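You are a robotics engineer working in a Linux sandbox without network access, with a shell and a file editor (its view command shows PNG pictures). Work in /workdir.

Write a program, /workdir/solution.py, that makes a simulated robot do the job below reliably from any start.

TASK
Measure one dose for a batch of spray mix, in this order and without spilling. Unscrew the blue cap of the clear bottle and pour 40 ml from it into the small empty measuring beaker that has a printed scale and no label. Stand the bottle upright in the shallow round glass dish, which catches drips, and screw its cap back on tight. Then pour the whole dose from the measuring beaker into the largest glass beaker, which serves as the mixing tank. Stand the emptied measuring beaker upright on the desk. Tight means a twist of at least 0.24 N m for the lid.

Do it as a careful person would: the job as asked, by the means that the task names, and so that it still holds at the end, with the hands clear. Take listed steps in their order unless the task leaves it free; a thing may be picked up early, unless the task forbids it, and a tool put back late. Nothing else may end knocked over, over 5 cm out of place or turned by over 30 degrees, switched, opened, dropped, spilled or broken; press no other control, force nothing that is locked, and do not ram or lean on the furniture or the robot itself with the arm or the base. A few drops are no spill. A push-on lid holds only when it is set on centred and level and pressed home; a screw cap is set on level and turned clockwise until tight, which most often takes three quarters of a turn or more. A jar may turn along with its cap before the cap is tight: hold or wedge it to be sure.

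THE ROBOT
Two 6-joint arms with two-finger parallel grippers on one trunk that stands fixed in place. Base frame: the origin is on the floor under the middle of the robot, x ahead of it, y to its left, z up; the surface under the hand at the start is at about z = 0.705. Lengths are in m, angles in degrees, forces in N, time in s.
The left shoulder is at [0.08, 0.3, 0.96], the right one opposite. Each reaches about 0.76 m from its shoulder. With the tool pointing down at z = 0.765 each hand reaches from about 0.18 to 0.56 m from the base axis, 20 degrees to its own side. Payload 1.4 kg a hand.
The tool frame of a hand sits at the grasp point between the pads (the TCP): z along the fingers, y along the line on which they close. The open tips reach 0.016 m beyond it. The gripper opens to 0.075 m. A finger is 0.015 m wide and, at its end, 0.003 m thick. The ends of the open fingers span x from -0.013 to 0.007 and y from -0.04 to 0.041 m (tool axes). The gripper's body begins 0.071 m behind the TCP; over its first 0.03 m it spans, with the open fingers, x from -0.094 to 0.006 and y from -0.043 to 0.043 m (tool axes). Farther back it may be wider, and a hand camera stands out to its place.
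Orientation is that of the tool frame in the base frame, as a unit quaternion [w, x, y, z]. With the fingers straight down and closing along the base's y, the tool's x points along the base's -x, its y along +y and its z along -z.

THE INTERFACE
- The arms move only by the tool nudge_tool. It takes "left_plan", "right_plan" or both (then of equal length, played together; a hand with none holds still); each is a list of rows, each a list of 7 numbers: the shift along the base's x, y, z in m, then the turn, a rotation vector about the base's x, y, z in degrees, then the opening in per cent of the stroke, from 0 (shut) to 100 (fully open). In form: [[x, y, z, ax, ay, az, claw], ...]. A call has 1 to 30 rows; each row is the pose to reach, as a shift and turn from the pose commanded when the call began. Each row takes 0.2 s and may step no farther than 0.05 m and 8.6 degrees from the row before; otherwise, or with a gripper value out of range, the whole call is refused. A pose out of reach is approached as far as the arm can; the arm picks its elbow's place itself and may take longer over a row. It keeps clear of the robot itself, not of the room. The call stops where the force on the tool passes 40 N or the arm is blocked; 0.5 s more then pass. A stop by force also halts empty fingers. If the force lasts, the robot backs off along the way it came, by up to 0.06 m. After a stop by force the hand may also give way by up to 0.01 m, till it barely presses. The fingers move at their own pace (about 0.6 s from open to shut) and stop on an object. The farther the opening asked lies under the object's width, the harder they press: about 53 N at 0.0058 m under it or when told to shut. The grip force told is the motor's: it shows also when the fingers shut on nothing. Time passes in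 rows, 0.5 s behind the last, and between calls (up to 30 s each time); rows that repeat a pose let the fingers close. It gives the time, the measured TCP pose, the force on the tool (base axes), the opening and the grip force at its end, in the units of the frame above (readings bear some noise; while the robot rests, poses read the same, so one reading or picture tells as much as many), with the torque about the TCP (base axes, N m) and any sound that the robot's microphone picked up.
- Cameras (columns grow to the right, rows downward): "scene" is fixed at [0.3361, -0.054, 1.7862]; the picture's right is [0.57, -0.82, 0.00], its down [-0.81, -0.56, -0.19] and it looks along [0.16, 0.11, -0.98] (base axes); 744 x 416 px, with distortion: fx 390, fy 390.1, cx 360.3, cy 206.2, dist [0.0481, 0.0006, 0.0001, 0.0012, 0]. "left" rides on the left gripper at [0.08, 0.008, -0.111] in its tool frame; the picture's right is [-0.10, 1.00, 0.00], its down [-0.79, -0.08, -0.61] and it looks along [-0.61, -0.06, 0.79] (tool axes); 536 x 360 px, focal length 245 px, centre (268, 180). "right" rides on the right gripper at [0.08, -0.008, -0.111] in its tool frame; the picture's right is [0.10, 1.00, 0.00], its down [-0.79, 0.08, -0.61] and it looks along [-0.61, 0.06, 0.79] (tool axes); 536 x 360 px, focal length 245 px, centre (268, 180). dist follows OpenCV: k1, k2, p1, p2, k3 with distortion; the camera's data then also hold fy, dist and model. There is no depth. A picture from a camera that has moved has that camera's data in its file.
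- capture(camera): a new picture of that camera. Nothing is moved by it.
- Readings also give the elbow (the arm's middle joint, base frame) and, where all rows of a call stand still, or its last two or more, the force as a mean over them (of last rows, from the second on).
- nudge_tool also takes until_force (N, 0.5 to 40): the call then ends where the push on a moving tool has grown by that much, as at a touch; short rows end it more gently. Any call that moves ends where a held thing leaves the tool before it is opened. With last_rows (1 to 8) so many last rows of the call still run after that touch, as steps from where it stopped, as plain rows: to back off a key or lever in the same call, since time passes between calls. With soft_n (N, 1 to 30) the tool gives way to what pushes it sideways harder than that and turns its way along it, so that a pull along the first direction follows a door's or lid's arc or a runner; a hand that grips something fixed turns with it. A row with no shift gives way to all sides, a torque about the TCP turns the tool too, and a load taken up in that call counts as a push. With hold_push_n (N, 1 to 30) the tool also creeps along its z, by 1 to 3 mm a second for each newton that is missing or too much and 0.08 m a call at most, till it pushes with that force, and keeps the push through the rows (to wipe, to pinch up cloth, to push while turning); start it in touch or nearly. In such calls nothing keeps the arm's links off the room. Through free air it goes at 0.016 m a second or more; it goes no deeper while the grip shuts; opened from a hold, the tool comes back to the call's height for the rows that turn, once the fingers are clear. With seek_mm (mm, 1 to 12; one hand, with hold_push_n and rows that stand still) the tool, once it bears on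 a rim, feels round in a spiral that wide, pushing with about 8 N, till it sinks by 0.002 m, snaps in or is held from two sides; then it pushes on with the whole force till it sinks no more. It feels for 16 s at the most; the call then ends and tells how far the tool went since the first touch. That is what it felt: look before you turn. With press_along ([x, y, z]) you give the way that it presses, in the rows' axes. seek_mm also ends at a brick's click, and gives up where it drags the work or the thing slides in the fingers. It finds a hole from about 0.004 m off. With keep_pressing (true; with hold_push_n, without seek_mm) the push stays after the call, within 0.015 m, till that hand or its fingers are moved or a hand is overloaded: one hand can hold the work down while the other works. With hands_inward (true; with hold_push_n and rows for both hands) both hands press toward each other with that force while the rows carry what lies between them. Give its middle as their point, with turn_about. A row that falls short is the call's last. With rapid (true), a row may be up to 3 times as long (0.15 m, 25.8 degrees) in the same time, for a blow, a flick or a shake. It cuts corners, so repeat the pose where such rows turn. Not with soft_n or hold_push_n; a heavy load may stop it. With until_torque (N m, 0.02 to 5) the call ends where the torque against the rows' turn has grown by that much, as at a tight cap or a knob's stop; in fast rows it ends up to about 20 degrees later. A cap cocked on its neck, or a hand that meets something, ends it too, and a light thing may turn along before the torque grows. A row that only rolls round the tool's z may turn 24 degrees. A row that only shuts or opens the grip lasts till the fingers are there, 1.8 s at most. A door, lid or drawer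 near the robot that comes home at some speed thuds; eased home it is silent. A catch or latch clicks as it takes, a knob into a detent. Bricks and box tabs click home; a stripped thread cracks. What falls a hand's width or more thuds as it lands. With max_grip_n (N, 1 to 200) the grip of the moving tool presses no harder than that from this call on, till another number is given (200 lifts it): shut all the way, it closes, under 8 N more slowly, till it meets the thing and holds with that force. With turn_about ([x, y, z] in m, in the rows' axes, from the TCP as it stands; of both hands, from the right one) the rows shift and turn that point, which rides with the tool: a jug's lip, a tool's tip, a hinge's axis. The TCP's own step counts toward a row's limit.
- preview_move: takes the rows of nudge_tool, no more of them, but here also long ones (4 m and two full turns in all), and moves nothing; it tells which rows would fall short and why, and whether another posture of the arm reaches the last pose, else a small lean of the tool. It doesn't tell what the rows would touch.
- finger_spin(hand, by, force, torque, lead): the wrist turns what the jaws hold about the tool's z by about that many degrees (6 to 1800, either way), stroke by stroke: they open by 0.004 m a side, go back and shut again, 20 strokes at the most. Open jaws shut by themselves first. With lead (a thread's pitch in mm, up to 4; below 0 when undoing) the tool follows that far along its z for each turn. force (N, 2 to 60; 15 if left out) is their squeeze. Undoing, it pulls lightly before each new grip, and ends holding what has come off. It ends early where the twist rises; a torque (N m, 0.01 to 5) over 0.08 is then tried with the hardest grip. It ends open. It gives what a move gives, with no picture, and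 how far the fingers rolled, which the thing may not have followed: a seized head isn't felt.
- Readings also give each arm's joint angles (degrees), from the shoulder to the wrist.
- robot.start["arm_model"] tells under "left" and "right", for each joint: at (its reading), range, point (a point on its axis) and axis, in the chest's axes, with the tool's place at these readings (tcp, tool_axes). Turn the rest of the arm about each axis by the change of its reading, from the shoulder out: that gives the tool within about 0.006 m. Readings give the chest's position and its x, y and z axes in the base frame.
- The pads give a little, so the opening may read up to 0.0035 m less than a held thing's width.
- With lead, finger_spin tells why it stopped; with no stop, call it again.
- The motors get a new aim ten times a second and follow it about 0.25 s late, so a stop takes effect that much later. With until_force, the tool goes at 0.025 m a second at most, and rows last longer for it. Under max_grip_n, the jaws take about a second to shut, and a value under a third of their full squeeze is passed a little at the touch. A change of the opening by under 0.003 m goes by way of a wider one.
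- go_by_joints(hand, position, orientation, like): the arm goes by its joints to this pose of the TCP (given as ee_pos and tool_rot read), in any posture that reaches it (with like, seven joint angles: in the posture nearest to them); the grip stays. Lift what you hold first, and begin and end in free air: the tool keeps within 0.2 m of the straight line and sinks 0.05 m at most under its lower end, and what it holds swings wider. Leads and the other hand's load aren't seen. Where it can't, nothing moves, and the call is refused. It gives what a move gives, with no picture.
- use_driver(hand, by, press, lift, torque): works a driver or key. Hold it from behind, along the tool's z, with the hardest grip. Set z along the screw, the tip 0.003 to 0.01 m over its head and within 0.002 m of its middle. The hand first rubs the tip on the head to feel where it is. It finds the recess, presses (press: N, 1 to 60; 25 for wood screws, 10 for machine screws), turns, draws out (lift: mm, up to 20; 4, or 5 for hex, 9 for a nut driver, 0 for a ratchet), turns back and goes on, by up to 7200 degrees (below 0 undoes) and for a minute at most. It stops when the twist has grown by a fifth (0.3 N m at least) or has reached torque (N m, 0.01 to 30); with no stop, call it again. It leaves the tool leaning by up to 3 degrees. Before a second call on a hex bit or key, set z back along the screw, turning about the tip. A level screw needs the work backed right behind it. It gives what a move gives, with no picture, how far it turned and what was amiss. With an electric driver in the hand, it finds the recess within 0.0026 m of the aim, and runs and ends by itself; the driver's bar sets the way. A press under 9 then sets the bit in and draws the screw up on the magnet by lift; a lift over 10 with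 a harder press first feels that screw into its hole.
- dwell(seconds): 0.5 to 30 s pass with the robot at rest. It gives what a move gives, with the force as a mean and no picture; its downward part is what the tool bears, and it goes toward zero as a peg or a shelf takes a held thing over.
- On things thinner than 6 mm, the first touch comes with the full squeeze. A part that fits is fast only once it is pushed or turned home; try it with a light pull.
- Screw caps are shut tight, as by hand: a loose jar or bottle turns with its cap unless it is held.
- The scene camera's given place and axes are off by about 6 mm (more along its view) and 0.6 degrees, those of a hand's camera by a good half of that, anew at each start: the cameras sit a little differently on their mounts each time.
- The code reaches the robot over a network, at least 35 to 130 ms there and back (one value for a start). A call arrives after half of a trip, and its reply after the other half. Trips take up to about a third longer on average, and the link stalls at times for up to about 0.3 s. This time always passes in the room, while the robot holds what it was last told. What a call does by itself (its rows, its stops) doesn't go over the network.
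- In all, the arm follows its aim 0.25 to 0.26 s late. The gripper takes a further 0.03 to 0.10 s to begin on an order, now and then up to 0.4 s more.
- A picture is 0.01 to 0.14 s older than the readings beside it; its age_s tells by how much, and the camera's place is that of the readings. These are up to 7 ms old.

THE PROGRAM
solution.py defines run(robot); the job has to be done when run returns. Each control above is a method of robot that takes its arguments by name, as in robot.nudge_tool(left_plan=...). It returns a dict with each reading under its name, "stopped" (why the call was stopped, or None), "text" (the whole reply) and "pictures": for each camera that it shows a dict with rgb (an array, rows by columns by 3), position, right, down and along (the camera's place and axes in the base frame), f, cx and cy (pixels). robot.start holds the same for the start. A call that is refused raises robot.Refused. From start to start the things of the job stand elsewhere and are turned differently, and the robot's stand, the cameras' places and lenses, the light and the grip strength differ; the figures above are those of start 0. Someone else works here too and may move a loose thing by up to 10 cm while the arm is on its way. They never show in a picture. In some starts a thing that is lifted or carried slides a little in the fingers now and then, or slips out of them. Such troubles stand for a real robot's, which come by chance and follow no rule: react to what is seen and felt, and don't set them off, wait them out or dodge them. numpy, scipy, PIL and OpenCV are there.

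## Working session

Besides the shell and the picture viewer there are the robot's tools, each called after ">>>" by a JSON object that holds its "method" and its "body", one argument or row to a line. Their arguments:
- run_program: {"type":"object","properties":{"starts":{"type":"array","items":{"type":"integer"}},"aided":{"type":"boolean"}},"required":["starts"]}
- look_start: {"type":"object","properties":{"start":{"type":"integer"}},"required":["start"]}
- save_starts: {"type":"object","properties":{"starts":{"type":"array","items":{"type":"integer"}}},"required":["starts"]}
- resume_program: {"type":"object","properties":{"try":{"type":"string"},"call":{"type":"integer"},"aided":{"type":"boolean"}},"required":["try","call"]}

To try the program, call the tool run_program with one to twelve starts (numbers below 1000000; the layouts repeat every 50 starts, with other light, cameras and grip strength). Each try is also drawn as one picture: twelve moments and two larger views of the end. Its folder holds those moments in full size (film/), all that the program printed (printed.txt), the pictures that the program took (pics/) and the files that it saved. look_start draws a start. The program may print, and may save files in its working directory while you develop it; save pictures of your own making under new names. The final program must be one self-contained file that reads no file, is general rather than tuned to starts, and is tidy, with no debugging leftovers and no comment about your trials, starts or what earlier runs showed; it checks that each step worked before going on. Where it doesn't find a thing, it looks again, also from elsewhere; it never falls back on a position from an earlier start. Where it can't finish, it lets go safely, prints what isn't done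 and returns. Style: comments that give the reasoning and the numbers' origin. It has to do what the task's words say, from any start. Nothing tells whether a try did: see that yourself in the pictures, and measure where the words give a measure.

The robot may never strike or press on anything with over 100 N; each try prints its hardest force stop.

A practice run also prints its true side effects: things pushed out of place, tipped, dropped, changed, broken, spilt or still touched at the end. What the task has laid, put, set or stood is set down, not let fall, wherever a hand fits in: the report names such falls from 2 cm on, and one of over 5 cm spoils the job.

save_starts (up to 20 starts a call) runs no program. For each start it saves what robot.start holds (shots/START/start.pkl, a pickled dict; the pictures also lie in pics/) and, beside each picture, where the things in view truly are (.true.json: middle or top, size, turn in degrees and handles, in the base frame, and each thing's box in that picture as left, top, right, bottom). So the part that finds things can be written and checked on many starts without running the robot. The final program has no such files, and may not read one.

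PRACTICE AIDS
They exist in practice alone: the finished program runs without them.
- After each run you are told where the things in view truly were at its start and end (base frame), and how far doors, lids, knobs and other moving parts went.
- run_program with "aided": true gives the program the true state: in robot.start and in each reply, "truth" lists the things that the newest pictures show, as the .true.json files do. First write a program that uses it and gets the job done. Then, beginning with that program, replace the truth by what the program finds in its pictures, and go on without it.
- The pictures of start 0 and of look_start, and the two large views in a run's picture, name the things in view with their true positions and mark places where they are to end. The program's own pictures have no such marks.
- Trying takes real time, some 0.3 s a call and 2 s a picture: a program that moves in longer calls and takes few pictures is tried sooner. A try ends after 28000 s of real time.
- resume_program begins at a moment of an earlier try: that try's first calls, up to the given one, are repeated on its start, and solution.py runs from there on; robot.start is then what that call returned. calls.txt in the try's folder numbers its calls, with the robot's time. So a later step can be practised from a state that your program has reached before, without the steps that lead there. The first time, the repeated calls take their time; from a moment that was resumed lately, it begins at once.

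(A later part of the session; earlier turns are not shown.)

```bash
cd /workdir; cat src/p4_job.py | sed -n 1,560p
```

```text
# --------------------------------------------------------------------------------------------------- job

# The right hand holds the bottle's body from the side, its camera above, looking down on neck and desk. The
# wrist can do that only with the fingers turned well to the left of the arm's bearing.
BOTTLE_LEAN, BOTTLE_GRIP_HEIGHT, BOTTLE_OFFSET = 56.0, 0.066, 68.0
BOTTLE_OFFSETS = (68, 64, 61, 58, 75, 52, 85, 45, 95, 35, 110)  # others to choose from where things are in the way
BOTTLE_REACH = 0.585  # from the arm's base; beyond it that grip gives out
# With its camera below, the hand reaches 0.14 farther, but it can neither pour nor leave the cap free.
LONG_LEAN = 64.0
# The left hand takes the cap from the other side, its camera below and level with the neck. A stroke is as
# long as it can swing beside the right hand, and between strokes it opens by 10 mm a side.
CAP_LEAN, CAP_STROKE, CAP_GRIP_RISE, CAP_CLAW = 45.0, 50.0, 0.004, 72.0
CAP_TIP = 12.0  # as it is set on; the hand's own droop takes 2 to 7 degrees off that
CAP_TORQUE = 0.45  # N m, about twice what counts as tight
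BEAKER_LEAN, BEAKER_GRIP_HEIGHT = 55.0, 0.046  # under its flare, and with the camera clear of the desk
TANK_HEIGHT = STACKS["tank"][0][1]
CARRY_HEIGHT = 0.035  # clears the dish, sag included, and is no long fall
DISH_FLOOR = 0.004
GOOD_FIT = {"beaker": 0.33, "tank": 0.33, "dish": 0.24}  # a little over what chance matches score in a wide search
SHOVE = 0.13  # someone may have moved a thing by 0.1, and the cameras disagree by the rest


def beyond_reach(foot):
    return apart(foot, arm_base("right")) > BOTTLE_REACH


def drawn_in(foot):
    """Where a thing is, or else would have to be drawn straight in to, for the right hand's grip on the bottle."""
    if not beyond_reach(foot):
        return on_desk(foot)
    return on_desk(arm_base("right") + (BOTTLE_REACH - 0.04) * toward(bearing("right", foot)))


class Job:
    """The steps. Each can be begun anew from wherever a trouble has left things.

    A planning step weighs poses by their room in m; the small factors turn lesser wishes into such room.
    """

    def __init__(self, robot):
        self.robot, self.readings = robot, dict(robot.start)
        self.left, self.right = (Arm(robot, hand, self.readings) for hand in SIDE)
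        self.desk = Desk({"left": self.left, "right": self.right})
        self.feet = self.desk.feet
        self.capped, self.in_dish = True, False
        self.station = None  # where both hands work on the cap: spot, right heading, first left heading
        self.cap_reach = 0.66  # how far from its base the left arm is trusted to work on the cap
        self.seat = None  # as the cap came off: the left tool's turn, and the arms' disagreement about the ring
        self.screwed = 0.0  # how far the cap has been turned since it was set on
        self.dish_home = None  # the bottle's foot and the right heading when it was stood in the dish
        self.dish_origin = None  # where the scene camera saw a dish that had to be drawn nearer
        self.beaker_arm = self.left
        self.beaker_home = None  # the same for the measuring beaker and its hand, and that hand's plumb there
        self.dose = 0.0
        self.blind = []  # camera places from which the thing sought did not show
        self.lost = None  # how a vessel slipped from a hand, until it has been looked for

    # ------------------------------------------------------------------------------------------- finding

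    def scene(self):
        return View(self.robot.capture(camera="scene")["pictures"]["scene"])

    def survey(self):
        """Takes both arms out of the way, finds the four things from above and sees where the hand cameras sit."""
        arms, desk = (self.left, self.right), self.desk
        starts = [arm.pose for arm in arms]
        paths = [[blend(arm.pose, arm.aside, share) for share in np.linspace(0.1, 1, 10)] for arm in arms]
        plans = {arm.hand + "_plan": arm.rows(path, arm.pose) for arm, path in zip(arms, paths)}
        reply = self.robot.nudge_tool(**plans)
        for arm, start, path in zip(arms, starts, paths):
            arm.book(reply, start, path[-1])
            picture = self.robot.capture(camera=arm.hand)["pictures"][arm.hand]
            arm.camera = camera_place(arm.hand, [self.robot.start["pictures"][arm.hand], picture])
        view = self.scene()
        desk.axes, desk.front = front_edge(view)
        self.feet.clear()
        for name in ("bottle", "dish", "tank", "beaker"):
            found = self.sightings(view, name)
            self.feet[name] = found[0] if found else self.search_by_hand(name)
        inward, leftward = desk.axes @ np.transpose(list(self.feet.values()))
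        desk.back = max(self.feet["beaker"] @ desk.axes[0] + 0.15, inward.max() + 0.075)  # other things lie behind
        desk.wall = min(Desk.WALL_Y, leftward.min() - 0.28)

    def sightings(self, view, name, near=None):
        """Where the scene camera shows a thing within the hands' reach; near an earlier place, if it has one."""
        def possible(foot):
            others = [(other, at) for other, at in self.feet.items() if other != name and near is None]
            free = all(apart(foot, at) > STACKS[other][0][0] + 0.5 * STACKS[name][0][0] for other, at in others)
            reaches = {"tank": dict(left=0.7), "beaker": dict(left=0.73, right=0.68)}.get(name, dict(right=0.75))
            reached = all(apart(foot, arm_base(hand)) < reach for hand, reach in reaches.items())
            # The job's things are laid out before the rest, within 0.3 of the desk's edge.
            likely = self.desk.depth(foot) < 0.33 if near is None else apart(foot, near) < SHOVE + 0.03
            return free and reached and likely and self.desk.depth(foot) > -0.005
        if name == "bottle" and self.capped:
            found = blue_blobs(view, DESK + MOUTH_HEIGHT)
        else:
            places = [np.array([0.5 + x, y, DESK]) for x, y in grid(0.6, 0.04) if abs(x) < 0.3]
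            found = Lines(view).from_above(name, [place for place in places if possible(place)])
            # Seen from above, an empty beaker has the desk's colour, and one with a sample in it hasn't.
            colour = cv2.blur(tint(view.rgb), (5, 5))
            plain = np.median(sample(colour, view.pixels([at for at in places if 0 < self.desk.depth(at) < 0.4])))
            found = [foot for foot in found if name != "beaker" or
                     sample(colour, view.pixels([foot, foot + 0.015 * UP, foot + 0.03 * UP])).min() > plain - 0.1]
            # The arms are full of lines, which may pass for glass.
            found = [foot for foot in found if not self.desk.hides(view.position, foot + STACKS[name][-1][1] * UP)]
        return [on_desk(foot) for foot in found if possible(foot)]

    def find_from_above(self, view, name, near=None):
        found = self.sightings(view, name, near)
        if not found:
            raise Trouble(f"the {name} is not to be seen")
        self.feet[name] = found[0]

    def clear_view(self, seeker=None):
        """Takes the arms out of the scene camera's way; one that holds a vessel goes only if it is the seeker."""
        for arm in sorted((self.left, self.right), key=lambda arm: arm is not seeker):
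            if (arm is seeker or not arm.holds_vessel) and apart(arm.pose[0], arm.aside[0]) > 0.03:
                self.desk.travel(arm, arm.aside)

    def glance(self, *names):
        """Notes where these things stand now, as far as the scene camera has them in view."""
        view = self.scene()
        for name in names:
            self.feet[name] = (self.sightings(view, name, self.feet[name]) + [self.feet[name]])[0]

    def look_again(self, arm, name, known):
        """Looks from above around where a thing was last known to be."""
        self.clear_view(arm)
        self.feet[name] = known
        self.glance(name)

    def search_by_hand(self, name):
        """Looks the desk over patch by patch with an empty hand's camera, from above the tallest of the things."""
        arm, desk = self.left if name in ("tank", "beaker") else self.right, self.desk
        sight = unit(np.array([0.0, -0.4, 1.0])) @ CAMERA_AXES[arm.hand]  # to a part of the picture beyond the fingers
        for x, y in itertools.product((0.2, 0.08), {"beaker": (0.0,), "tank": (0.12, 0.28)}.get(name, (-0.15, -0.33))):
            ahead = np.array([0.45, 0.0, DESK])
            self.feet[name] = spot = ahead + np.array([x - desk.depth(ahead), y]) @ desk.axes
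            turns = [tool_frame(heading, lean) for heading in range(0, 360, 30) for lean in (-15, -35, -55)]
            poses = [(spot - R @ (distance * sight + arm.camera), R) for R in turns for distance in (0.34, 0.4)]
            pose = roomiest([(0.1 * (pose[0][2] - DESK - 0.17), pose) for pose in poses if pose[0][2] > DESK + 0.17],
                            lambda pose: desk.room(arm, [pose], desk.posts(), desk.other_arm(arm)))
            if pose is not None:
                desk.travel(arm, pose)
                arm.wait(1.1)
                seen = self.see_bottle(arm.look()) if name == "bottle" else self.see_glass(arm.look(), name)
                desk.travel(arm, arm.aside)
                if seen is not None:
                    return on_desk(seen[0])
        raise Trouble(f"the {name} is not to be seen")

    def see_glass(self, view, name, radius=SHOVE, hidden=False):
        """A glass thing in a hand's picture, or None: the point plumb under its rim's middle, and its axis."""
        lines, height = Lines(view, hidden), OUTLINES[name]["circles"][0][1]
        least = GOOD_FIT[name] - 0.04 * (radius < 0.03)
        others = [at for other, at in self.feet.items() if other not in (name, "bottle", "beaker")]
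        shape = "beaker with dose" if name == "beaker" and self.dose > DOSE - 4 else name
        fits = [lines.find(shape, self.feet[name], min(0.03, radius))]
        if radius > 0.03 and fits[0][0] < least + 0.12:
            score, foot, axis = lines.find(shape, self.feet[name], radius)
            fits.append((score - 0.07, foot, axis))  # a wide search meets better chance matches
        for score, foot, axis in sorted(fits, key=lambda fit: -fit[0]):
            foot = foot + height * (axis - UP)
            near = abs(foot[2] - DESK) < 0.045 and apart(foot, self.feet[name]) < SHOVE + 0.03
            if score > least and near and all(apart(foot, at) > 0.04 for at in others):
                return foot, axis
        return None

    def see_neck(self, view, radius):
        """The middle of the bottle's ring as the right hand's camera shows it from above, or None."""
        near = self.feet["bottle"] + RING_HEIGHT * UP
        if not self.capped:
            return fit_ring(view, near, radius)[0]
        cap = fit_cap(view, near + CAP_TIGHT * UP, radius)
        return None if cap is None else cap - CAP_TIGHT * UP

    def see_bottle(self, view):
        neck = self.see_neck(view, SHOVE)
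        return None if neck is None else (neck - RING_HEIGHT * UP, UP)

    def stale(self, pose):
        """The dislike of looking once more from near where nothing showed."""
        camera = pose[0] + pose[1] @ CAMERA_PLACE["left"]
        return sum(max(0.0, 0.02 - 0.17 * np.linalg.norm(camera - old)) for old in self.blind)

    def approach(self, arm, name, plan, see):
        """Goes to where the plan looks at a thing from, until it is seen where the plan took it to be.

        plan() gives a choice that begins with that pose, see(view) the thing's foot and axis or None.
        """
        known = self.feet[name]
        for _ in range(5):
            choice = plan()
            if choice is None:
                self.look_again(arm, name, known)
                raise Trouble(f"the {arm.hand} hand has no room at the {name}")
            self.desk.travel(arm, choice[0])
            arm.settle(choice[0], 0.008, 1)
            arm.wait(1.1)  # the soft links swing on after the motors have stopped
            view = arm.look()
            seen = see(view)
            if seen is None:
                self.blind.append(view.position)
                self.look_again(arm, name, known)
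                continue
            self.blind.clear()
            moved, self.feet[name] = apart(seen[0], self.feet[name]), seen[0]
            if moved < 0.04:
                return choice, view, seen[1]
        raise Trouble(f"the {arm.hand} hand's camera does not find the {name}")

    # ------------------------------------------------------------------------------------------ carrying

    @staticmethod
    def raise_load(arm):
        if arm.held_point()[2] < DESK + 0.6 * CARRY_HEIGHT:
            arm.lift(CARRY_HEIGHT)

    def carry(self, arm, spot, heading):
        """Brings the held thing upright over a spot."""
        self.raise_load(arm)
        goal = arm.held.standing(on_desk(spot) + CARRY_HEIGHT * UP, heading)
        self.desk.travel(arm, goal)
        arm.settle(goal, 0.004, 2)

    def put_down(self, arm, surface=DESK):
        arm.lower_to_touch(arm.pose[0][2] + surface - arm.held_point()[2])
        self.feet[arm.held.name] = arm.held_point()

    def let_go(self, arm):
        """Opens the hand round a thing that stands, and draws it up clear of it."""
        name = arm.held.name
        self.feet[name] = arm.held_point()
        arm.relax(0.004)
        arm.open()
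        self.withdraw(arm, name)

    def withdraw(self, arm, name):
        """The open fingers go up and, as far as room and reach call for it, back along the thing's sides."""
        p, R = arm.pose
        posts, other = self.desk.posts(ignore=[name]), self.desk.other_arm(arm)
        clear = max(self.feet[name][2] + STACKS[name][-1][1] + 0.05 - p[2], 0.025)
        for up, backs, within in ((0.025, (0.0, 0.02, 0.04), 0.006), (clear, (0.02, 0.04, 0.06), 0.015)):
            options = [(0.15 * back, (p + up * UP - back * toward(arm.heading), R)) for back in backs]
            pose = roomiest(options, lambda pose: self.desk.room(arm, [pose], posts, other), least=-0.02)
            arm.settle(pose or options[-1][1], within, 2, 2 * within)

    # ---------------------------------------------------------------------------------------- the bottle

    @staticmethod
    def bottle_headings(foot):
        return [(0.0002 * abs(offset - BOTTLE_OFFSET), bearing("right", foot) + offset) for offset in BOTTLE_OFFSETS]

    def bottle_grip(self, heading, height=BOTTLE_GRIP_HEIGHT):
        """The pads' middle is 3 mm short of the TCP."""
        return self.feet["bottle"] + height * UP + 0.003 * toward(heading), tool_frame(heading, BOTTLE_LEAN, True)

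    def take_bottle(self):
        """The open fingers have 4 mm to spare on each side, so they come down over the neck, aimed thrice more."""
        right = self.right
        if right.held:
            return

        def plan():
            posts, other = self.desk.posts(ignore=["bottle"]), self.desk.other_arm(right)
< truncated lines 267-274 >
...HEIGHT * UP
        self.grip_bottle(self.bottle_grip, heading, (0.135, 0.105, BOTTLE_GRIP_HEIGHT))
        self.check_bottle_in_hand(standing=True)

    def grip_bottle(self, grip, heading, heights):
        """Looks at the neck from each of the heights, and shuts the hand where it was last seen."""
        right = self.right
        for height in heights:
            right.settle(grip(heading, height), 0.002, 2, 0.015)
            neck = self.see_neck(right.look(), 0.015)
            if neck is None:
                raise Trouble("the bottle is not under the right hand")
            self.feet["bottle"] = neck - RING_HEIGHT * UP
        right.settle(grip(heading), 0.003, 2)
        right.shut_on("bottle", self.feet["bottle"])

    def check_bottle_in_hand(self, standing=False):
        """Sees where the neck is in the hand. A bottle that slid in the air has turned between the pads."""
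        right, held = self.right, self.right.held
        self.feet["bottle"] = right.held_point()
        if self.capped:
            neck = self.see_neck(right.look(), 0.03)
        else:
            neck, _ = fit_ring(right.look(), right.held_point(RING_HEIGHT), 0.025, right.pose[1] @ held.axis)
        if neck is None:
            raise Trouble("the bottle's neck does not show in the right hand")
        p, R = right.pose
        if not standing:
            pads = held.foot - (held.foot @ held.axis) * held.axis
            held.axis = unit((neck - p) @ R - pads)
        held.foot = (neck - p) @ R - RING_HEIGHT * held.axis
        self.feet["bottle"] = right.held_point()

    def straighten_bottle(self):
        """The bottle may have tipped or slid in the fingers; let go, it stands straight and is gripped as at first."""
        right = self.right
        self.feet["bottle"] = right.held_point()
        right.relax(0.004)
        right.open()
        self.grip_bottle(self.bottle_grip, right.heading, (BOTTLE_GRIP_HEIGHT,))
        self.check_bottle_in_hand(standing=True)

    # ------------------------------------------------------------------------------------------- the cap

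    @staticmethod
    def cap_grip(cap, heading):
        return cap + CAP_GRIP_RISE * UP, tool_frame(heading, CAP_LEAN)

    @staticmethod
    def slide_stops(start, end, count):
        """Feet and headings along a straight way; the fingers keep their angle to the arm's bearing."""
        offsets = np.linspace(*(heading - bearing("right", foot) for foot, heading in (start, end)), count + 1)[1:]
        feet = start[0] + np.linspace(0, 1, count + 1)[1:, None] * flat(end[0] - start[0])
        return [(foot, bearing("right", foot) + offset) for foot, offset in zip(feet, offsets)]

    def find_station(self, here, heading, sliding):
        """A spot near the dish that both hands work at well, their headings and the room; one to slide to if asked.

        The cap goes back on best where it came off, as the arms' errors are then the same.
        """
        left, right, desk = self.left, self.right, self.desk
        dish, usual = on_desk(self.feet["dish"]), self.station[0] if self.station else here
        posts = desk.posts(ignore=["dish"] if sliding else [])
        options, plans = [], {}
        for spot in [usual, here] + desk.free_spots():
            reach = apart(spot, arm_base("left"))
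            if reach < self.cap_reach and (spot is here or desk.depth(spot) > 0.05) and not beyond_reach(spot):
                dislike = 0.03 * apart(spot, dish) + 0.15 * max(0.0, reach - 0.57)
                options.append((dislike + 0.004 * (apart(spot, usual) > 0.005), spot))

        def room(spot):
            way = here + np.linspace(0.1, 1, 10)[:, None] * (spot - here) if sliding else spot[None]
            gap = gap_to_posts(np.c_[way, np.full(len(way), STACKS["dish"][0][0])], posts)
            if gap < 0.012:
                return gap - 0.012
            best = -1.0
            for offset in (80, 68, 92, 58):
                end = spot, bearing("right", spot) + offset
                stops = self.slide_stops((here, heading), end, max(3, int(apart(here, spot) / 0.04)))
                stops = stops if sliding else [end]
                poses = [right.held.standing(*stop) for stop in stops]
                holding = min(gap, desk.room(right, poses, posts, NOTHING))
                for sweep in (-45, -38, -52, -60) if holding > max(0.0, best) + 0.003 else ():
                    first = bearing("left", spot) + sweep
                    cap = spot + (RING_HEIGHT + CAP_TIGHT) * UP
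                    strokes = [self.cap_grip(cap, first + CAP_STROKE * k / 2) for k in range(3)]
                    setting = strokes[2][0], tool_frame(first + CAP_STROKE, CAP_LEAN + CAP_TIP)
                    # At long reach the left hand is read up to 25 mm farther out than it is.
                    spare = desk.balls(left, self.cap_grip(cap + 0.025 * toward(first - sweep), first))[1]
                    beside = desk.room(left, strokes + [setting, raised(setting, 0.05)], posts,
                                       desk.balls(right, poses[-1])[0], 0.055)
                    value = min(holding, 0.005 + min(spare, beside))
                    if value > best + 0.003:
                        best, plans[tuple(spot)] = value, (*end, first, value)
                    if best > 0.027:
                        return best
            return best
        spot = roomiest(options, room)
        return None if spot is None else plans[tuple(spot)]

    def plan_station(self):
        station = self.find_station(on_desk(self.right.held_point()), self.right.heading, self.in_dish)
        if station is None:
            self.glance("tank", "beaker")  # one picture has the gap between them right
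            raise Trouble("there is no spot at which both hands can work on the cap")
        self.station = station[:3]

    @staticmethod
    def see_cap(view, near, radius, axis=UP):
        cap = cap_from_side(view, near, radius, axis)
        if cap is None:
            raise Trouble("the left hand's camera does not find the cap")
        return cap

    def grip_cap(self, cap, heading):
        """Brings the left hand round the cap by sight, as its readings hide the joints' backlash, and shuts it."""
        left = self.left
        for _ in range(5):
            cap = self.see_cap(left.look(), cap, 0.045)
            goal = self.cap_grip(cap, heading)
            miss = np.linalg.norm(goal[0] - left.pose[0])
            if miss < 0.003:
                break
            if self.desk.balls(left, goal)[1] < 0.003:
                self.cap_reach = apart(self.station[0], arm_base("left")) - 0.03
                raise Trouble("the cap is at the end of the left arm's reach")
            left.settle(goal, 0.002, 2)
        if miss > 0.008:
            raise Trouble("the left hand does not come to rest round the cap")
        left.shut_on("cap", cap - 0.008 * UP)

    def reach_for_cap(self, heading):
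        left, cap = self.left, self.right.held_point(RING_HEIGHT + CAP_TIGHT)
        before = self.cap_grip(cap + 0.035 * (UP - toward(heading)), heading)
        self.desk.travel(left, before)
        left.settle(before, 0.003, 2)
        left.wait(0.9)
        self.grip_cap(cap, heading)

    def twist(self, angle, end, pace=7.5, **options):
        """Turns the left hand about the upright while its TCP goes to end; tells whether that was stopped."""
        p, R = self.left.pose
        shares = np.linspace(0, 1, int(np.ceil(abs(angle) / pace)) + 1)[1:]
        return self.left.play([(p + share * (end - p), turn(UP, share * angle) @ R) for share in shares], **options)

    def regrip_cap(self, heading):
        """The way back is in two halves, as the hand may sink when its joints come free."""
        left = self.left
        cap, home = left.held_point(0.008), left.pose[0]
        left.open(CAP_CLAW)
        for share in (0.4, 1.0):
            self.twist(share * (heading - left.heading), home, 8.4)
        self.grip_cap(cap, heading)

    def uncap(self):
        """The right hand holds the bottle on the desk, as it would else turn with its cap."""
        right = self.right
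        if not self.capped:
            return
        self.take_bottle()
        self.plan_station()
        spot, heading, first = self.station
        if apart(spot, right.held_point()) > 0.005 or abs(heading - right.heading) > 6:
            self.carry(right, spot, heading)
            self.put_down(right)
            self.straighten_bottle()
        self.reach_for_cap(first)
        self.unscrew(first)

    def unscrew(self, first):
        """Every stroke ends where the first began, so that the bottle is not drawn aside little by little."""
        left = self.left
        home = left.pose[0]
        for stroke in range(1, 15):
            self.twist(CAP_STROKE, np.r_[home[:2], left.pose[0][2] + 0.0005])
            # The thread runs for three quarters of a turn or more. From then on a light pull shows if it is free.
            if stroke * CAP_STROKE >= 300 and self.pull_cap():
                return
            self.regrip_cap(first)
        raise Trouble("the cap does not come off")

    def pull_cap(self):
        """Notes how the cap rests on the neck and lifts it; tells whether it has come off."""
        left = self.left
        view = left.look()
        cap = self.see_cap(view, left.held_point(0.008), 0.015)
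        ring, _ = fit_ring(view, cap - CAP_LOOSE * UP, 0.005, cap=(cap, UP))
        if ring is None or np.linalg.norm(cap - CAP_LOOSE * UP - ring) > 0.004:
            ring = cap - CAP_LOOSE * UP
        (p, R), rest, offset = left.pose, cap - ring, ring - self.right.held_point(RING_HEIGHT)
        left.held = Held("cap", (p, R), cap - 0.008 * UP)
        left.shift(0.03 * UP, 0.008)
        ring, _ = fit_ring(left.look(), ring, 0.02, cap=(left.held_point(0.008), UP))
        if ring is None or (left.held_point(0.008) - ring - rest)[2] < 0.005:
            left.shift(-0.03 * UP, 0.01)
            return False
        self.capped, self.seat = False, (R, offset)
        left.settle((p + 0.03 * UP, R), 0.004, 2)
        left.shift(0.02 * UP - 0.04 * toward(left.heading), 0.025)
        return True

    def seat_cap(self):
        """Sets the cap on the neck; gives how far under the hand its command has got in pressing it on.

        The cap has a millimetre of play, less than the camera errs in range. But a hand that is held up gives way
        at its wrist and slides outward. So the cap lands short with its near edge low, and slides till that hooks.
        """
        left, (level, offset), heading = self.left, self.seat, self.station[2] + CAP_STROKE
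        level = turn(UP, heading - azimuth_of(level[:, 2])) @ level
        R = turn(toward(heading - 90), CAP_TIP) @ level
        ring = self.right.held_point(RING_HEIGHT) + offset

        def off_seat(radius):
            """The cap's height over its seat, and the shift that would bring it onto the neck's axis."""
            nonlocal ring
            view, cap_axis = left.look(), left.pose[1] @ left.held.axis
            cap = cap_from_side(view, left.held_point(0.008), 0.015, cap_axis)
            if cap is None:  # the fingers still have it where it was seen last
                cap = left.held_point(0.008)
            left.held.foot = left.held.foot + (cap - left.held_point(0.008)) @ left.pose[1]
            ring, axis = fit_ring(view, ring, radius, cap=(cap, cap_axis))
            if ring is None:
                raise Trouble("the left hand's camera does not find the bottle's neck")
            along = (cap - ring) @ axis
            return along - CAP_LOOSE, flat(ring + along * axis - cap)
        above = ring + (CAP_LOOSE + 0.045) * UP - R @ (left.held.foot + 0.008 * left.held.axis), R
        self.desk.travel(left, above)
        for short in (0.005, 0.007, 0.007, 0.003):
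            left.settle(above, 0.004, 2)
            left.wait(0.9)
            # Short steps, each aimed anew: joints that keep moving one way have no backlash.
            for _ in range(14):
                height, across = off_seat(0.035)
                across = across - short * toward(heading)
                miss = np.linalg.norm(across)
                # The cap's skirt meets the neck 9 mm above its seat, so it comes down to that within a funnel.
                if miss < (0.004 if height < 0.011 else 0.002) and height < 0.016:
                    break
                funnel = 0.013 + np.clip(1.5 * (miss - 0.002), 0.0, 0.012)
                down = np.clip(height - funnel, -0.012 if funnel > 0.016 else 0.0, 0.008)
                left.play([(left.pose[0] + across * (height > 0.008) - down * UP, R)])
            above, pressed = raised(left.pose, 0.025), 0.0
            while miss < 0.004 and height > 0.005 and pressed < 0.024:  # some 7 N with these soft joints
                pressed += left.press(np.clip(height + 0.002, 0.006, 0.014))
                height, across = off_seat(0.015)
            if height < 0.005 and np.linalg.norm(across) < 0.008:
                pressed += left.press(max(0.002, 0.012 - pressed), level @ R.T)
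                if off_seat(0.015)[0] < 0.005:
                    return pressed
            left.shift(pressed * UP)
        raise Trouble("the cap does not go over the neck")

    def screw_tight(self, heading, pressed):
        """Tight is where a second grip, too, meets the torque at once."""
        left, right = self.left, self.right
        home, stopped = left.pose[0], False
        for _ in range(16):
            before, stopped_before = left.heading - right.heading, stopped
            pace = 7.5 if self.screwed < 170 else 4.0  # slower where it may get tight, as a stop comes late
            end = np.r_[home[:2], left.pose[0][2] - 0.0015]
            stopped = self.twist(-CAP_STROKE, end, pace, may_stop=True, until_torque=CAP_TORQUE)
            turned = before - (left.heading - right.heading)
            self.screwed += turned
            if stopped and stopped_before and turned < 22:
                return
            if pressed > 0.004 and not stopped:  # the thread has caught; still pressing, the open hand would sink
                left.shift(pressed * UP)
            pressed = 0.0
            self.regrip_cap(heading)
        raise Trouble("the cap turns without getting tight")

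    def recap(self):
        """Slides the bottle in its dish to where the left hand reaches it, sets the cap on and screws it tight."""
        left = self.left
        self.take_bottle()
        self.plan_station()
        spot, heading, first = self.station
        self.slide_dish(spot, heading)
        self.straighten_bottle()
        pressed = 0.0
        if left.held:
            pressed = self.seat_cap()
            self.capped, self.screwed = True, 0.0
        else:
            self.reach_for_cap(first + CAP_STROKE)
        self.screw_tight(first + CAP_STROKE, pressed)
        if self.screwed < 200:  # the thread is longer than that
```

```bash
cd /workdir; cat src/p4_job.py | sed -n 560,1083p | head -c 29000
```

```text
        if self.screwed < 200:  # the thread is longer than that
            self.regrip_cap(first)
            self.unscrew(first)
            raise Trouble("the cap jammed on the neck and was taken off again")
        left.open()
        self.withdraw(left, "bottle")

    # ------------------------------------------------------------------------------------------ the dish

    def stand_in_dish(self):
        """Finds the dish with the camera of the hand that carries the bottle, and lowers the bottle into it."""
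        right, desk = self.right, self.desk
        if self.in_dish:
            return
        self.take_bottle()

        def plan():
            dish, posts = on_desk(self.feet["dish"]), desk.posts(ignore=["dish"])
            heading = roomiest(self.bottle_headings(dish), lambda h: desk.room(
                right, [right.held.standing(dish + z * UP, h) for z in (DISH_FLOOR, CARRY_HEIGHT)], posts, NOTHING))
            if heading is None:
                return None
            # From here the camera has the dish in view beside the bottle.
            posts, other = desk.posts(), desk.other_arm(right)
            options = [(0.0002 * abs(abs(side) - 60) + 0.05 * (z - 0.05) + 0.15 * (0.17 - distance),
                        right.held.standing(dish - distance * toward(heading + side) + z * UP, heading))
                       for side in (-75, -60, -45, 45, 60, 75) for distance in (0.17, 0.14, 0.11) for z in (0.05, 0.1)]
            pose = roomiest([(dislike + self.stale(pose), pose) for dislike, pose in options],
                            lambda pose: desk.room(right, [pose], posts, other))
            return None if pose is None else (pose, heading)
        self.raise_load(right)
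        (_, heading), _, _ = self.approach(right, "dish", plan, lambda view: self.see_glass(view, "dish"))
        self.check_bottle_in_hand()
        for _ in range(2):
            # The bottle has 9 mm to spare on each side; the dish shows through it as long as it hangs above.
            above = right.held.standing(self.feet["dish"] + 0.03 * UP, heading)
            desk.travel(right, above)
            right.settle(above, 0.003, 2)
            seen = self.see_glass(right.look(), "dish", 0.02)
            if seen is None:
                raise Trouble("the dish is not under the bottle")
            self.feet["dish"] = seen[0]
            if apart(seen[0], right.held_point()) < 0.008:
                break
        inward = -0.002 * toward(bearing("right", self.feet["dish"]))  # the hand drifts outward as it sinks
        right.settle(right.held.standing(self.feet["dish"] + inward + 0.025 * UP, heading), 0.002, 2)
        self.put_down(right, self.feet["dish"][2] + DISH_FLOOR)
        # Its rounded heel may have caught on the rim. Stirred under 2 N more, it slips in.
        p, R = right.pose
        right.play([(p + 0.007 * (toward(azimuth) * (azimuth < 720) - UP), R) for azimuth in range(0, 721, 60)])
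        self.in_dish, self.dish_home = True, self.dish_home or (right.held_point(), right.heading)

    def slide_dish(self, spot, heading):
        """Slides the bottle, which takes its dish along and turns it. It bears on the desk only lightly."""
        right = self.right
        start, level = (right.held_point(), right.heading), right.pose[0][2]
        count = int(np.ceil(max(apart(spot, start[0]) / 0.05, abs(heading - start[1]) / 15, 1)))
        stops = self.slide_stops(start, (spot, heading), count)
        for stop in stops + stops[-1:]:
            p, R = right.held.standing(*stop)
            level = min(level, right.pose[0][2])  # a hand that rises would lift the bottle over the rim
            right.follow([(np.r_[p[:2], level - 0.001], R)], 0.01, 4.0)
            self.feet["dish"] = self.feet["bottle"] = right.held_point()

    def return_dish(self):
        """Slides bottle and dish back as they came."""
        self.desk.travel(self.left, self.left.aside)
        self.stand_in_dish()
        self.take_bottle()
        self.straighten_bottle()
        self.slide_dish(*self.dish_home)
        self.leave_dish(self.station[0], self.dish_home[0])

    def leave_dish(self, start, home):
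        """Lets go of the bottle, and sees from above that it and the dish have come home together."""
        right = self.right
        self.let_go(right)
        self.desk.travel(right, right.aside)
        view = self.scene()
        self.find_from_above(view, "bottle", home)
        # From above the dish shows only while it is empty; it would have been left along the way that it was slid.
        longest = apart(home, start) + 0.22
        empty = [foot for foot in self.sightings(view, "dish") if apart(foot, home) + apart(foot, start) < longest]
        if empty:
            self.in_dish, self.feet["dish"] = False, empty[0]
            raise Trouble("the bottle has left its dish")
        self.feet["dish"] = self.feet["bottle"]
        if apart(self.feet["bottle"], home) > 0.04:
            raise Trouble("the bottle is not where the dish belongs")

    # ------------------------------------------------------------------------------------------ the dose

    def plan_pour(self):
        """Where the left camera sees both the neck and the liquid, how the right hand tips the bottle, and the room."""
        left, right, desk = self.left, self.right, self.desk
        foot = on_desk(self.feet["beaker"])
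        rim, posts, beside = foot + Gauge.RIM_HEIGHT * UP, desk.posts(), desk.posts(ignore=["beaker"])
        wanted = np.vstack([circle(rim, UP, 0.032, 6), circle(foot, UP, 0.028, 6), rim + 0.055 * UP])
        # From 35 degrees above, the desk is the liquid's background; from close by, a millilitre is most of a pixel.
        views = []
        for azimuth, elevation, distance, sidelong, lean in itertools.product(
                range(0, 181, 15), (36, 29, 44), (0.17, 0.2, 0.24), (-45, -30, 0, 30, 45), (25, 40, 55)):
            camera = foot + 0.025 * UP + distance * turn(toward(azimuth - 90), elevation) @ toward(azimuth)
            R = tool_frame(azimuth + 180 + sidelong, lean)
            pose = camera - R @ left.camera, R
            if in_plain_view("left", *pose, wanted):
                sight = np.vstack([camera + np.linspace(0.1, 0.8, 6)[:, None] * (end - camera) for end in (foot, rim)])
                behind = np.c_[foot - np.outer([0.04, 0.08], toward(azimuth)), [0.025, 0.025]]
                dislike = 0.0004 * abs(elevation - 36) + 0.1 * (distance - 0.17) + self.stale(pose)
                dislike += 0.005 * (gap_to_posts(behind, beside) < 0)
                views.append((dislike, azimuth, pose, np.c_[sight, np.full(12, 0.015)]))
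        plans = {}

        def room(way):
            azimuth, heading = way
            poses = [bottle_tipped(right.held, rim, heading, azimuth, tilt) for tilt in (98, 85, 70, 50, 25, 0)]
            gap = desk.room(right, poses, posts, NOTHING, load_posts=beside)
            if gap < 0.004:
                return gap
            sweep, pouring = desk.other_arm(left, poses), desk.balls(right, poses[1])[0]

            def view_room(view):
                return min(desk.room(left, [view[0]], posts, sweep), gap_to_posts(view[1], beside) + 0.02,
                           gap_to_balls(view[1], pouring) + 0.02)
            # The ring is fitted best from within 65 degrees of its axis, and not behind the left hand's fingers.
            p, R = poses[2]
            ring = circle(p + R @ (right.held.foot + RING_HEIGHT * right.held.axis), R @ right.held.axis, 0.012, 4)
            options = [(dislike + 0.0001 * abs(azimuth - 45 - at) + 0.01 * (not in_plain_view("left", *pose, ring)),
                        (pose, sight)) for dislike, at, pose, sight in views if abs(azimuth - at) < 70]
            view = roomiest(options, view_room)
            if view is None:
                return -1.0
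            plans[way] = view[0], heading, azimuth, min(gap, view_room(view))
            return plans[way][-1]
        ahead = bearing("right", foot)
        # The right hand's camera dips beyond the lip; the more sideways the bottle is tipped, the nearer it stays.
        ways = [(0.00015 * (abs(offset - 100) + abs(between - 35)), (ahead + offset, ahead + offset - between))
                for offset in range(55, 146, 15) for between in (35, 20, 50, 58, 65, 73)]
        return plans.get(roomiest(ways, room, enough=0.025))

    def pour_dose(self):
        """The left hand, cap in its fingers, holds its camera on the beaker while the right hand pours."""
        left, right = self.left, self.right
        self.take_bottle()
        if right.held_point()[1] > self.feet["beaker"][1]:  # from the left hand's side it would have to pass that hand
            self.raise_load(right)
            for arm in (left, right):
                self.desk.travel(arm, arm.aside)
        self.glance("tank")  # the left hand is to stay low beside it, and it may have been moved
        seen = []

        def see(view):
            """At long reach the camera's reading leans by degrees; turned back by them, the beaker's place is true."""
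            found = self.see_glass(view, "beaker")
            if found is None:
                return None
            seen[:] = found[0] + Gauge.RIM_HEIGHT * UP, found[1]
            if len(self.blind) < 2 and Gauge(view, *seen).faintness > 0.32:  # it may read better from elsewhere
                return None
            return on_desk(view.position + swing(seen[1], UP) @ (seen[0] - view.position)), UP
        (_, heading, azimuth, _), view, _ = self.approach(left, "beaker", self.plan_pour, see)
        pour = Pour(left, right, heading, azimuth, self.feet["beaker"] + Gauge.RIM_HEIGHT * UP, seen, self.dose)
        self.raise_load(right)
        self.desk.travel(right, pour.pose(0))
        self.check_bottle_in_hand()
        try:
            pour.meter()
        except Trouble:
            self.blind.append(view.position)
            raise
        finally:
            self.dose = pour.volume
            if right.held:
                pour.tip_to(0)
        print(f"The measuring beaker holds {self.dose:.1f} ml.")

    # ------------------------------------------------------------------------------------------ the tank

    @staticmethod
    def beaker_tipped(held, rim, heading, azimuth, tilt):
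        """The lip is as low as the beaker's own wall allows, and so far in that it is still over the tank if the
        beaker slides through the fingers till its flare stops it, which is 22 mm."""
        wall = min(0.072 * np.cos(np.radians(tilt)), 0.040 / np.tan(np.radians(max(tilt, 1))))
        lip = rim + (0.024 + max(0.0, wall)) * UP - 0.008 * toward(azimuth)
        return held.pouring(lip, heading, azimuth, tilt, 0.072, 0.025)

    def plan_emptying(self, arm, held):
        """A pose that shows the tank, the heading and the azimuth to tip toward, and the room that this has."""
        desk, foot = self.desk, on_desk(self.feet["tank"])
        rim, posts, other = foot + TANK_HEIGHT * UP, desk.posts(ignore=["beaker"]), desk.other_arm(arm)
        beside = desk.posts(ignore=["beaker", "tank"])

        def room(way):
            poses = [self.beaker_tipped(held, rim, *way, tilt) for tilt in (120, 105, 85, 60, 30, 0)]
            return desk.room(arm, poses, posts, other, WIDTHS["beaker"], held, beside)
        # Tipped partly forward, the beaker pours clear of the lower finger.
        ahead = bearing(arm.hand, foot)
        ways = [(0.00002 * abs(offset) + 0.0001 * abs(abs(between) - 35), (ahead + offset, ahead + offset + between))
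                for offset in range(-90, 91, 15) for between in (-35, 35, -20, 20, -50, 50)]
        way = roomiest(ways, room, enough=0.02)
        if way is None:
            return None
        # The camera looks level. Tipped by 28 degrees, far from spilling, it has the tank below and beside the beaker.
        wanted, options = np.vstack([circle(rim, UP, 0.05, 8), foot]), []
        for turned, sidelong, distance, elevation in itertools.product(
                range(-75, 76, 15), (-31, 31), (0.25, 0.22, 0.28), (30, 36, 24)):
            heading = way[0] + turned
            R = turn(toward(heading + 90), 28) @ held.standing(foot, heading)[1]
            camera = rim - distance * turn(toward(heading + sidelong + 90), elevation) @ toward(heading + sidelong)
            pose = camera - R @ arm.camera, R
            if in_plain_view(arm.hand, *pose, wanted):
                dislike = 0.00008 * abs(turned) + 0.1 * abs(distance - 0.25) + 0.0004 * abs(elevation - 30)
                options.append((dislike + self.stale(pose), pose))
        pose = roomiest(options, lambda pose: desk.room(arm, [pose], posts, other, WIDTHS["beaker"], held))
        return None if pose is None else (pose, *way, room(way))

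    def beaker_grip(self, heading, back=0.0, up=0.0):
        return (self.feet["beaker"] + (BEAKER_GRIP_HEIGHT + up) * UP + (0.003 - back) * toward(heading),
                tool_frame(heading, BEAKER_LEAN))

    def plan_beaker_grip(self, arm):
        """A pose that shows the measuring beaker, the heading to grip it with, and the room that this has."""
        posts, other = self.desk.posts(ignore=["beaker"]), self.desk.other_arm(arm)
        ahead = bearing(arm.hand, self.feet["beaker"])

        def room(heading):
            poses = [self.beaker_grip(heading, *by) for by in ((0, 0), (0.015, 0.03), (0.06, 0.06))]
            return self.desk.room(arm, poses, posts, other, STROKE)
        heading = roomiest([(0.00005 * abs(h - ahead) + self.stale(self.beaker_grip(h, 0.06, 0.06)), h)
                            for h in ahead + np.arange(-90, 91, 10)], room)
        return None if heading is None else (self.beaker_grip(heading, 0.06, 0.06), heading, room(heading))

    def beaker_room(self, arm):
        grip = self.plan_beaker_grip(arm)
        emptying = grip and self.plan_emptying(arm, Held("beaker", self.beaker_grip(grip[1]), self.feet["beaker"]))
        return min(grip[-1], emptying[-1] + 0.005) if emptying else -1.0

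    def choose_beaker_arm(self):
        """The tank stands on the left hand's side, but it may stand so close that only the right one gets by it."""
        arm = roomiest([(0.0, self.left), (0.005, self.right)], self.beaker_room, enough=0.016)
        if arm is None:
            raise Trouble("neither hand has room to take the measuring beaker and empty it")
        return arm

    def take_beaker(self):
        """Looks at the measuring beaker from 6 cm and again from 3 cm above its grip, and shuts the hand on it."""
        if self.beaker_arm.held:
            return
        self.clear_view()
        self.glance("tank", "beaker")  # one picture has the gap between them right
        from_above = self.feet["beaker"]
        arm = self.beaker_arm = self.choose_beaker_arm()
        (_, heading, _), _, axis = self.approach(
            arm, "beaker", lambda: self.plan_beaker_grip(arm), lambda view: self.see_glass(view, "beaker"))
        self.feet["beaker"] = arm.set_plumb(axis, self.feet["beaker"] + Gauge.RIM_HEIGHT * UP) - Gauge.RIM_HEIGHT * UP
        arm.settle(self.beaker_grip(heading, 0.015, 0.03), 0.003, 2, 0.015)
        seen = self.see_glass(arm.look(), "beaker", 0.015)
        if seen is None or np.linalg.norm(seen[0] - self.feet["beaker"]) > 0.016:
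            raise Trouble(f"the measuring beaker is not before the {arm.hand} hand")
        self.feet["beaker"] = seen[0]
        if apart(seen[0], from_above) < 0.03:  # by so much the cameras disagree, and about the tank as well
            self.feet["tank"] = self.feet["tank"] + flat(seen[0] - from_above)
        arm.settle(self.beaker_grip(heading), 0.002, 3, 0.012)
        arm.shut_on("beaker", self.feet["beaker"], max_grip_n=30)  # thin glass
        self.beaker_home = self.feet["beaker"], arm.heading, arm.plumb

    def empty_beaker(self):
        """Finds the tank past the held beaker, checks it once more from over its rim, and tips the dose in."""
        self.take_beaker()
        arm = self.beaker_arm
        self.raise_load(arm)

        def see(view, radius=SHOVE):
            beaker = view.behind(arm.held_point(0.036), arm.pose[1] @ arm.held.axis, 0.029, 0.039)
            return self.see_glass(view, "tank", radius, beaker)
        (_, heading, azimuth, _), _, axis = self.approach(arm, "tank", lambda: self.plan_emptying(arm, arm.held), see)
        self.feet["tank"] = arm.set_plumb(axis, self.feet["tank"] + TANK_HEIGHT * UP) - TANK_HEIGHT * UP

        def tipped(*tilts):
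            rim = self.feet["tank"] + TANK_HEIGHT * UP
            return [self.beaker_tipped(arm.held, rim, heading, azimuth, tilt) for tilt in tilts]
        above = raised(*tipped(20), 0.015)
        self.desk.travel(arm, above)
        arm.settle(above, 0.004, 2)
        seen = see(arm.look(), 0.02)
        if seen is None:
            raise Trouble("the tank is not under the measuring beaker")
        self.feet["tank"] = seen[0]
        arm.follow(tipped(30, 40, 45), 0.02, 7.0)
        arm.settle(*tipped(45), 0.004, 2)
        # 40 ml reach the lip at about 65 degrees and are out by 95; the rest drains the last drops.
        arm.follow(tipped(*range(50, 96, 5)), 0.02, 3.5)
        arm.follow(tipped(*range(100, 121, 5)), 0.02, 6.0)
        arm.wait(2.0)
        self.dose = 0.0
        arm.follow(tipped(*range(110, -1, -10)), 0.03, 8.0)

    def stand_beaker(self):
        """Stands the beaker where it was taken from, and sees that it stands there and is empty."""
        arm = self.beaker_arm
        home, heading, plumb = self.beaker_home
        if arm.held:
            arm.use_plumb(plumb)
            self.carry(arm, home, heading)
            self.put_down(arm, home[2])
            self.let_go(arm)
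        arm.settle(self.beaker_grip(heading, 0.06, 0.06), 0.01, 1)
        view = arm.look()
        seen = self.see_glass(view, "beaker", 0.03)
        self.desk.travel(arm, arm.aside)
        if seen is None:
            self.find_from_above(self.scene(), "beaker", self.feet["beaker"])
        elif (Gauge(view, seen[0] + Gauge.RIM_HEIGHT * UP, seen[1]).volume() or 0.0) > 8:
            self.empty_beaker()
            raise Trouble("the measuring beaker was not empty")

    # ----------------------------------------------------------------------------------- things far away

    @contextlib.contextmanager
    def supposing(self, holding=False, **feet):
        """Lets plans be tried with things standing elsewhere and, if asked, with the bottle in the right hand."""
        real, held = dict(self.feet), self.right.held
        self.feet.update(feet)
        self.right.held = Held("bottle", self.bottle_grip(0.0), self.feet["bottle"]) if holding else None
        try:
            yield
        finally:
            self.feet.update(real)
            self.right.held = held

    def room_for_work(self, beaker):
        """The least room of pouring, emptying and capping, were the measuring beaker to stand there.

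        The hands are always close to each other at the cap, so that room is counted generously.
        """
        dish = drawn_in(self.feet["dish"])
        with self.supposing(holding=True, beaker=beaker, dish=dish):
            pour = self.plan_pour()
            station = pour and self.find_station(dish, bearing("right", dish) + BOTTLE_OFFSET, True)
        if station is None:
            return -1.0
        with self.supposing(beaker=beaker, bottle=self.feet["dish"]):
            return min(pour[-1], station[-1] + 0.012, max(map(self.beaker_room, (self.left, self.right))))

    def fetch_beaker(self):
        """Moves the measuring beaker if it stands where some later step has no room, and there is a better spot."""
        if self.beaker_arm.held:
            self.stand_beaker()
            self.glance("tank", "beaker")
        here = self.feet["beaker"]
        if self.room_for_work(here) > 0:
            return
        tank = self.feet["tank"]
        options = [(0.01 * apart(spot, here) + 0.2 * max(0.0, 0.17 - apart(spot, tank)), spot)
                   for spot in self.desk.free_spots() if all(apart(spot, arm_base(hand)) < 0.6 for hand in SIDE)]
        spot = roomiest(options, self.room_for_work, enough=0.02)
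        if spot is None:
            return
        self.take_beaker()
        arm, spot = self.beaker_arm, spot + flat(self.feet["tank"] - tank)  # as that hand has it
        with self.supposing(beaker=spot):
            grip = self.plan_beaker_grip(arm)
        if grip is None:
            raise Trouble(f"the {arm.hand} hand has no room to stand the measuring beaker nearer")
        self.beaker_home = spot, grip[1], arm.plumb
        self.stand_beaker()
        self.glance("tank", "beaker")
        if self.room_for_work(self.feet["beaker"]) < 0:
            raise Trouble("the measuring beaker still leaves no room")

    def fetch_dish(self):
        """The shut fingers, flat side down, bear lightly on the floor of a far dish and draw it in."""
        right, desk = self.right, self.desk
        if not beyond_reach(self.feet["dish"]):
            return
        self.look_again(right, "dish", self.feet["dish"])
        start, end = self.feet["dish"], drawn_in(self.feet["dish"])
        self.dish_origin = start if self.dish_origin is None else self.dish_origin
        way = np.linspace(start, end, 6)
        posts, other = desk.posts(ignore=["dish"]), desk.other_arm(right)

        def poses(roll):
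            R = tool_frame(bearing("right", start), 50) @ turn(UP, roll)
            return [(foot + DISH_FLOOR * UP - 0.016 * R[:, 2], R) for foot in way]  # the tips lie beyond the TCP
        roll = roomiest([(0.0, 90), (0.0, -90)], lambda roll: desk.room(right, poses(roll), posts, other, 0.0))
        if roll is None or gap_to_posts(np.c_[way, np.full(6, STACKS["dish"][0][0])], posts) < 0.004:
            raise Trouble("the dish has no clear way in")
        first, *_, last = poses(roll)
        desk.travel(right, raised(first, 0.07))
        right.open(0.0)
        try:
            right.settle(raised(first, 0.03), 0.003, 2)
            right.lower_to_touch(first[0][2])
            # 12 mm more keep the tips down with a few N, even as the arm sags less nearer in.
            p, R = raised(right.pose, -0.012)
            right.follow([(p, R), (p + last[0] - first[0], R)], 0.008)
        finally:
            right.lift(0.07)
        right.open()
        self.feet["dish"] = end
        self.clear_view()
        self.feet["dish"] = (self.sightings(self.scene(), "dish", (start + end) / 2) + [end])[0]
        if beyond_reach(self.feet["dish"]):
            raise Trouble("the dish did not come all the way in")

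    def long_grip(self, heading, height=BOTTLE_GRIP_HEIGHT):
        """The fingers come in on a flat slope, which keeps the camera under the cap's top."""
        back = 2 * (height - BOTTLE_GRIP_HEIGHT)
        return self.feet["bottle"] + height * UP + (0.003 - back) * toward(heading), tool_frame(heading, LONG_LEAN)

    def take_far_bottle(self):
        right = self.right
        if right.held:
            return

        def plan():
            posts, other = self.desk.posts(ignore=["bottle"]), self.desk.other_arm(right)
            ahead = bearing("right", self.feet["bottle"])
            options = [(0.0004 * abs(h - ahead) + self.stale(self.long_grip(h, 0.11)), h)
                       for h in ahead + np.arange(-30, 31, 10)]
            heading = roomiest(options, lambda h: self.desk.room(
                right, [self.long_grip(h, z) for z in (BOTTLE_GRIP_HEIGHT, 0.09, 0.11)], posts, other, STROKE))
            return None if heading is None else (self.long_grip(heading, 0.11), heading)
        right.use_plumb(np.eye(3))
        (_, heading), _, _ = self.approach(right, "bottle", plan, self.see_bottle)
        self.grip_bottle(self.long_grip, heading, (0.095, 0.083))  # any nearer, the gripper hides the cap

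    def fetch_bottle(self):
        if self.right.held or beyond_reach(self.feet["bottle"]):
            self.take_far_bottle()
            self.raise_load(self.right)
            self.set_aside(self.right)

    def push_dish_home(self):
        """A dish that was drawn in is pushed back by the bottle in it, as far as the scene camera says it lacks."""
        if self.dish_origin is None:
            return
        if self.right.held:
            self.let_go(self.right)
        self.look_again(self.right, "bottle", self.feet["bottle"])
        start = self.feet["bottle"]
        self.take_far_bottle()
        self.slide_dish(self.right.held_point() + flat(self.dish_origin - start), self.right.heading)
        self.leave_dish(start, self.dish_origin)

    # ------------------------------------------------------------------------------------------- trouble

    def draw_back(self):
        """Brings the hands back to where a step can begin anew."""
        for arm in (self.left, self.right):
            if arm.held and arm.held.name == "cap" and self.capped:
                arm.held = None
            elif arm.held and arm.held.name == "cap" and apart(arm.pose[0], self.feet["bottle"]) < 0.06:
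                arm.lift(0.04)
            tip = np.r_[arm.pose[0], 0.0][None]
            gap, name = min([(1.0, "")] + [(gap_to_posts(tip, self.desk.stack(name)), name) for name in self.feet])
            if self.lost and self.lost.arm is arm:  # what it lost may stand anywhere under it
                gap, name = 0.0, self.lost.name
            if not arm.held:
                arm.open()
                if gap < 0.06:
                    self.withdraw(arm, name)
        if self.lost:
            self.look_again(self.lost.arm, self.lost.name, self.feet[self.lost.name])
            self.lost = None

    def set_aside(self, arm):
        """Stands what a hand holds on the nearest free spot of the desk, unless it stands already, and lets go."""
        desk, here = self.desk, arm.held_point()
        if here[2] > DESK + 0.02:
            posts, other, offset = desk.posts(), desk.other_arm(arm), BOTTLE_OFFSET * (arm.held.name == "bottle")
            options = [(0.05 * apart(at, here), (at, bearing(arm.hand, at) + offset)) for at in desk.free_spots()]
            place = roomiest(options, lambda at: desk.room(arm, [arm.held.standing(*at)], posts, other, STROKE),
                             least=0.0)
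            if place is None:
                raise Trouble(f"there is no free spot for the {arm.held.name}")
            self.carry(arm, *place)
            self.put_down(arm)
        self.let_go(arm)

    def works(self, name, step):
        try:
            step()
            return True
        except (Trouble, self.robot.Refused) as trouble:
            print(f"While trying to {name}: {trouble}")
            if isinstance(trouble, Slipped) and trouble.name != "cap":
                self.lost, self.feet[trouble.name] = trouble, on_desk(trouble.near)
            return False

    def attempt(self, name, step):
        """Tries a step up to five times, but anew only once both hands are clear; tells whether it was done."""
        for _ in range(5):
            if self.works(name, step):
                return True
            if not any(self.works("draw back", self.draw_back) for _ in range(3)):
                break
        return False

    def give_up(self):
        """Leaves nothing hanging in a hand."""
        for arm in (self.right, self.left):
            self.attempt(f"free the {arm.hand} hand", lambda: arm.held and self.set_aside(arm))


def run(robot):
    job = Job(robot)
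    steps = [("find the things", job.survey),
             ("get the measuring beaker within reach", job.fetch_beaker),
             ("get the dish within reach", job.fetch_dish),
             ("get the bottle within reach", job.fetch_bottle),
             ("unscrew the cap", job.uncap),
             ("pour 40 ml into the measuring beaker", job.pour_dose),
             ("stand the bottle in the dish", job.stand_in_dish),
             ("screw the cap on tight", job.recap),
             ("slide the dish back to its place", job.return_dish),
             ("push a far dish back to its place", job.push_dish_home),
             ("pour the dose into the tank", job.empty_beaker),
             ("stand the measuring beaker on the desk", job.stand_beaker)]
    while steps and job.attempt(*steps[0]):
        steps.pop(0)
    if steps:
        job.give_up()
    print("Not done: " + "; ".join(name for name, _ in steps) + "." if steps else "The job is done.")
```

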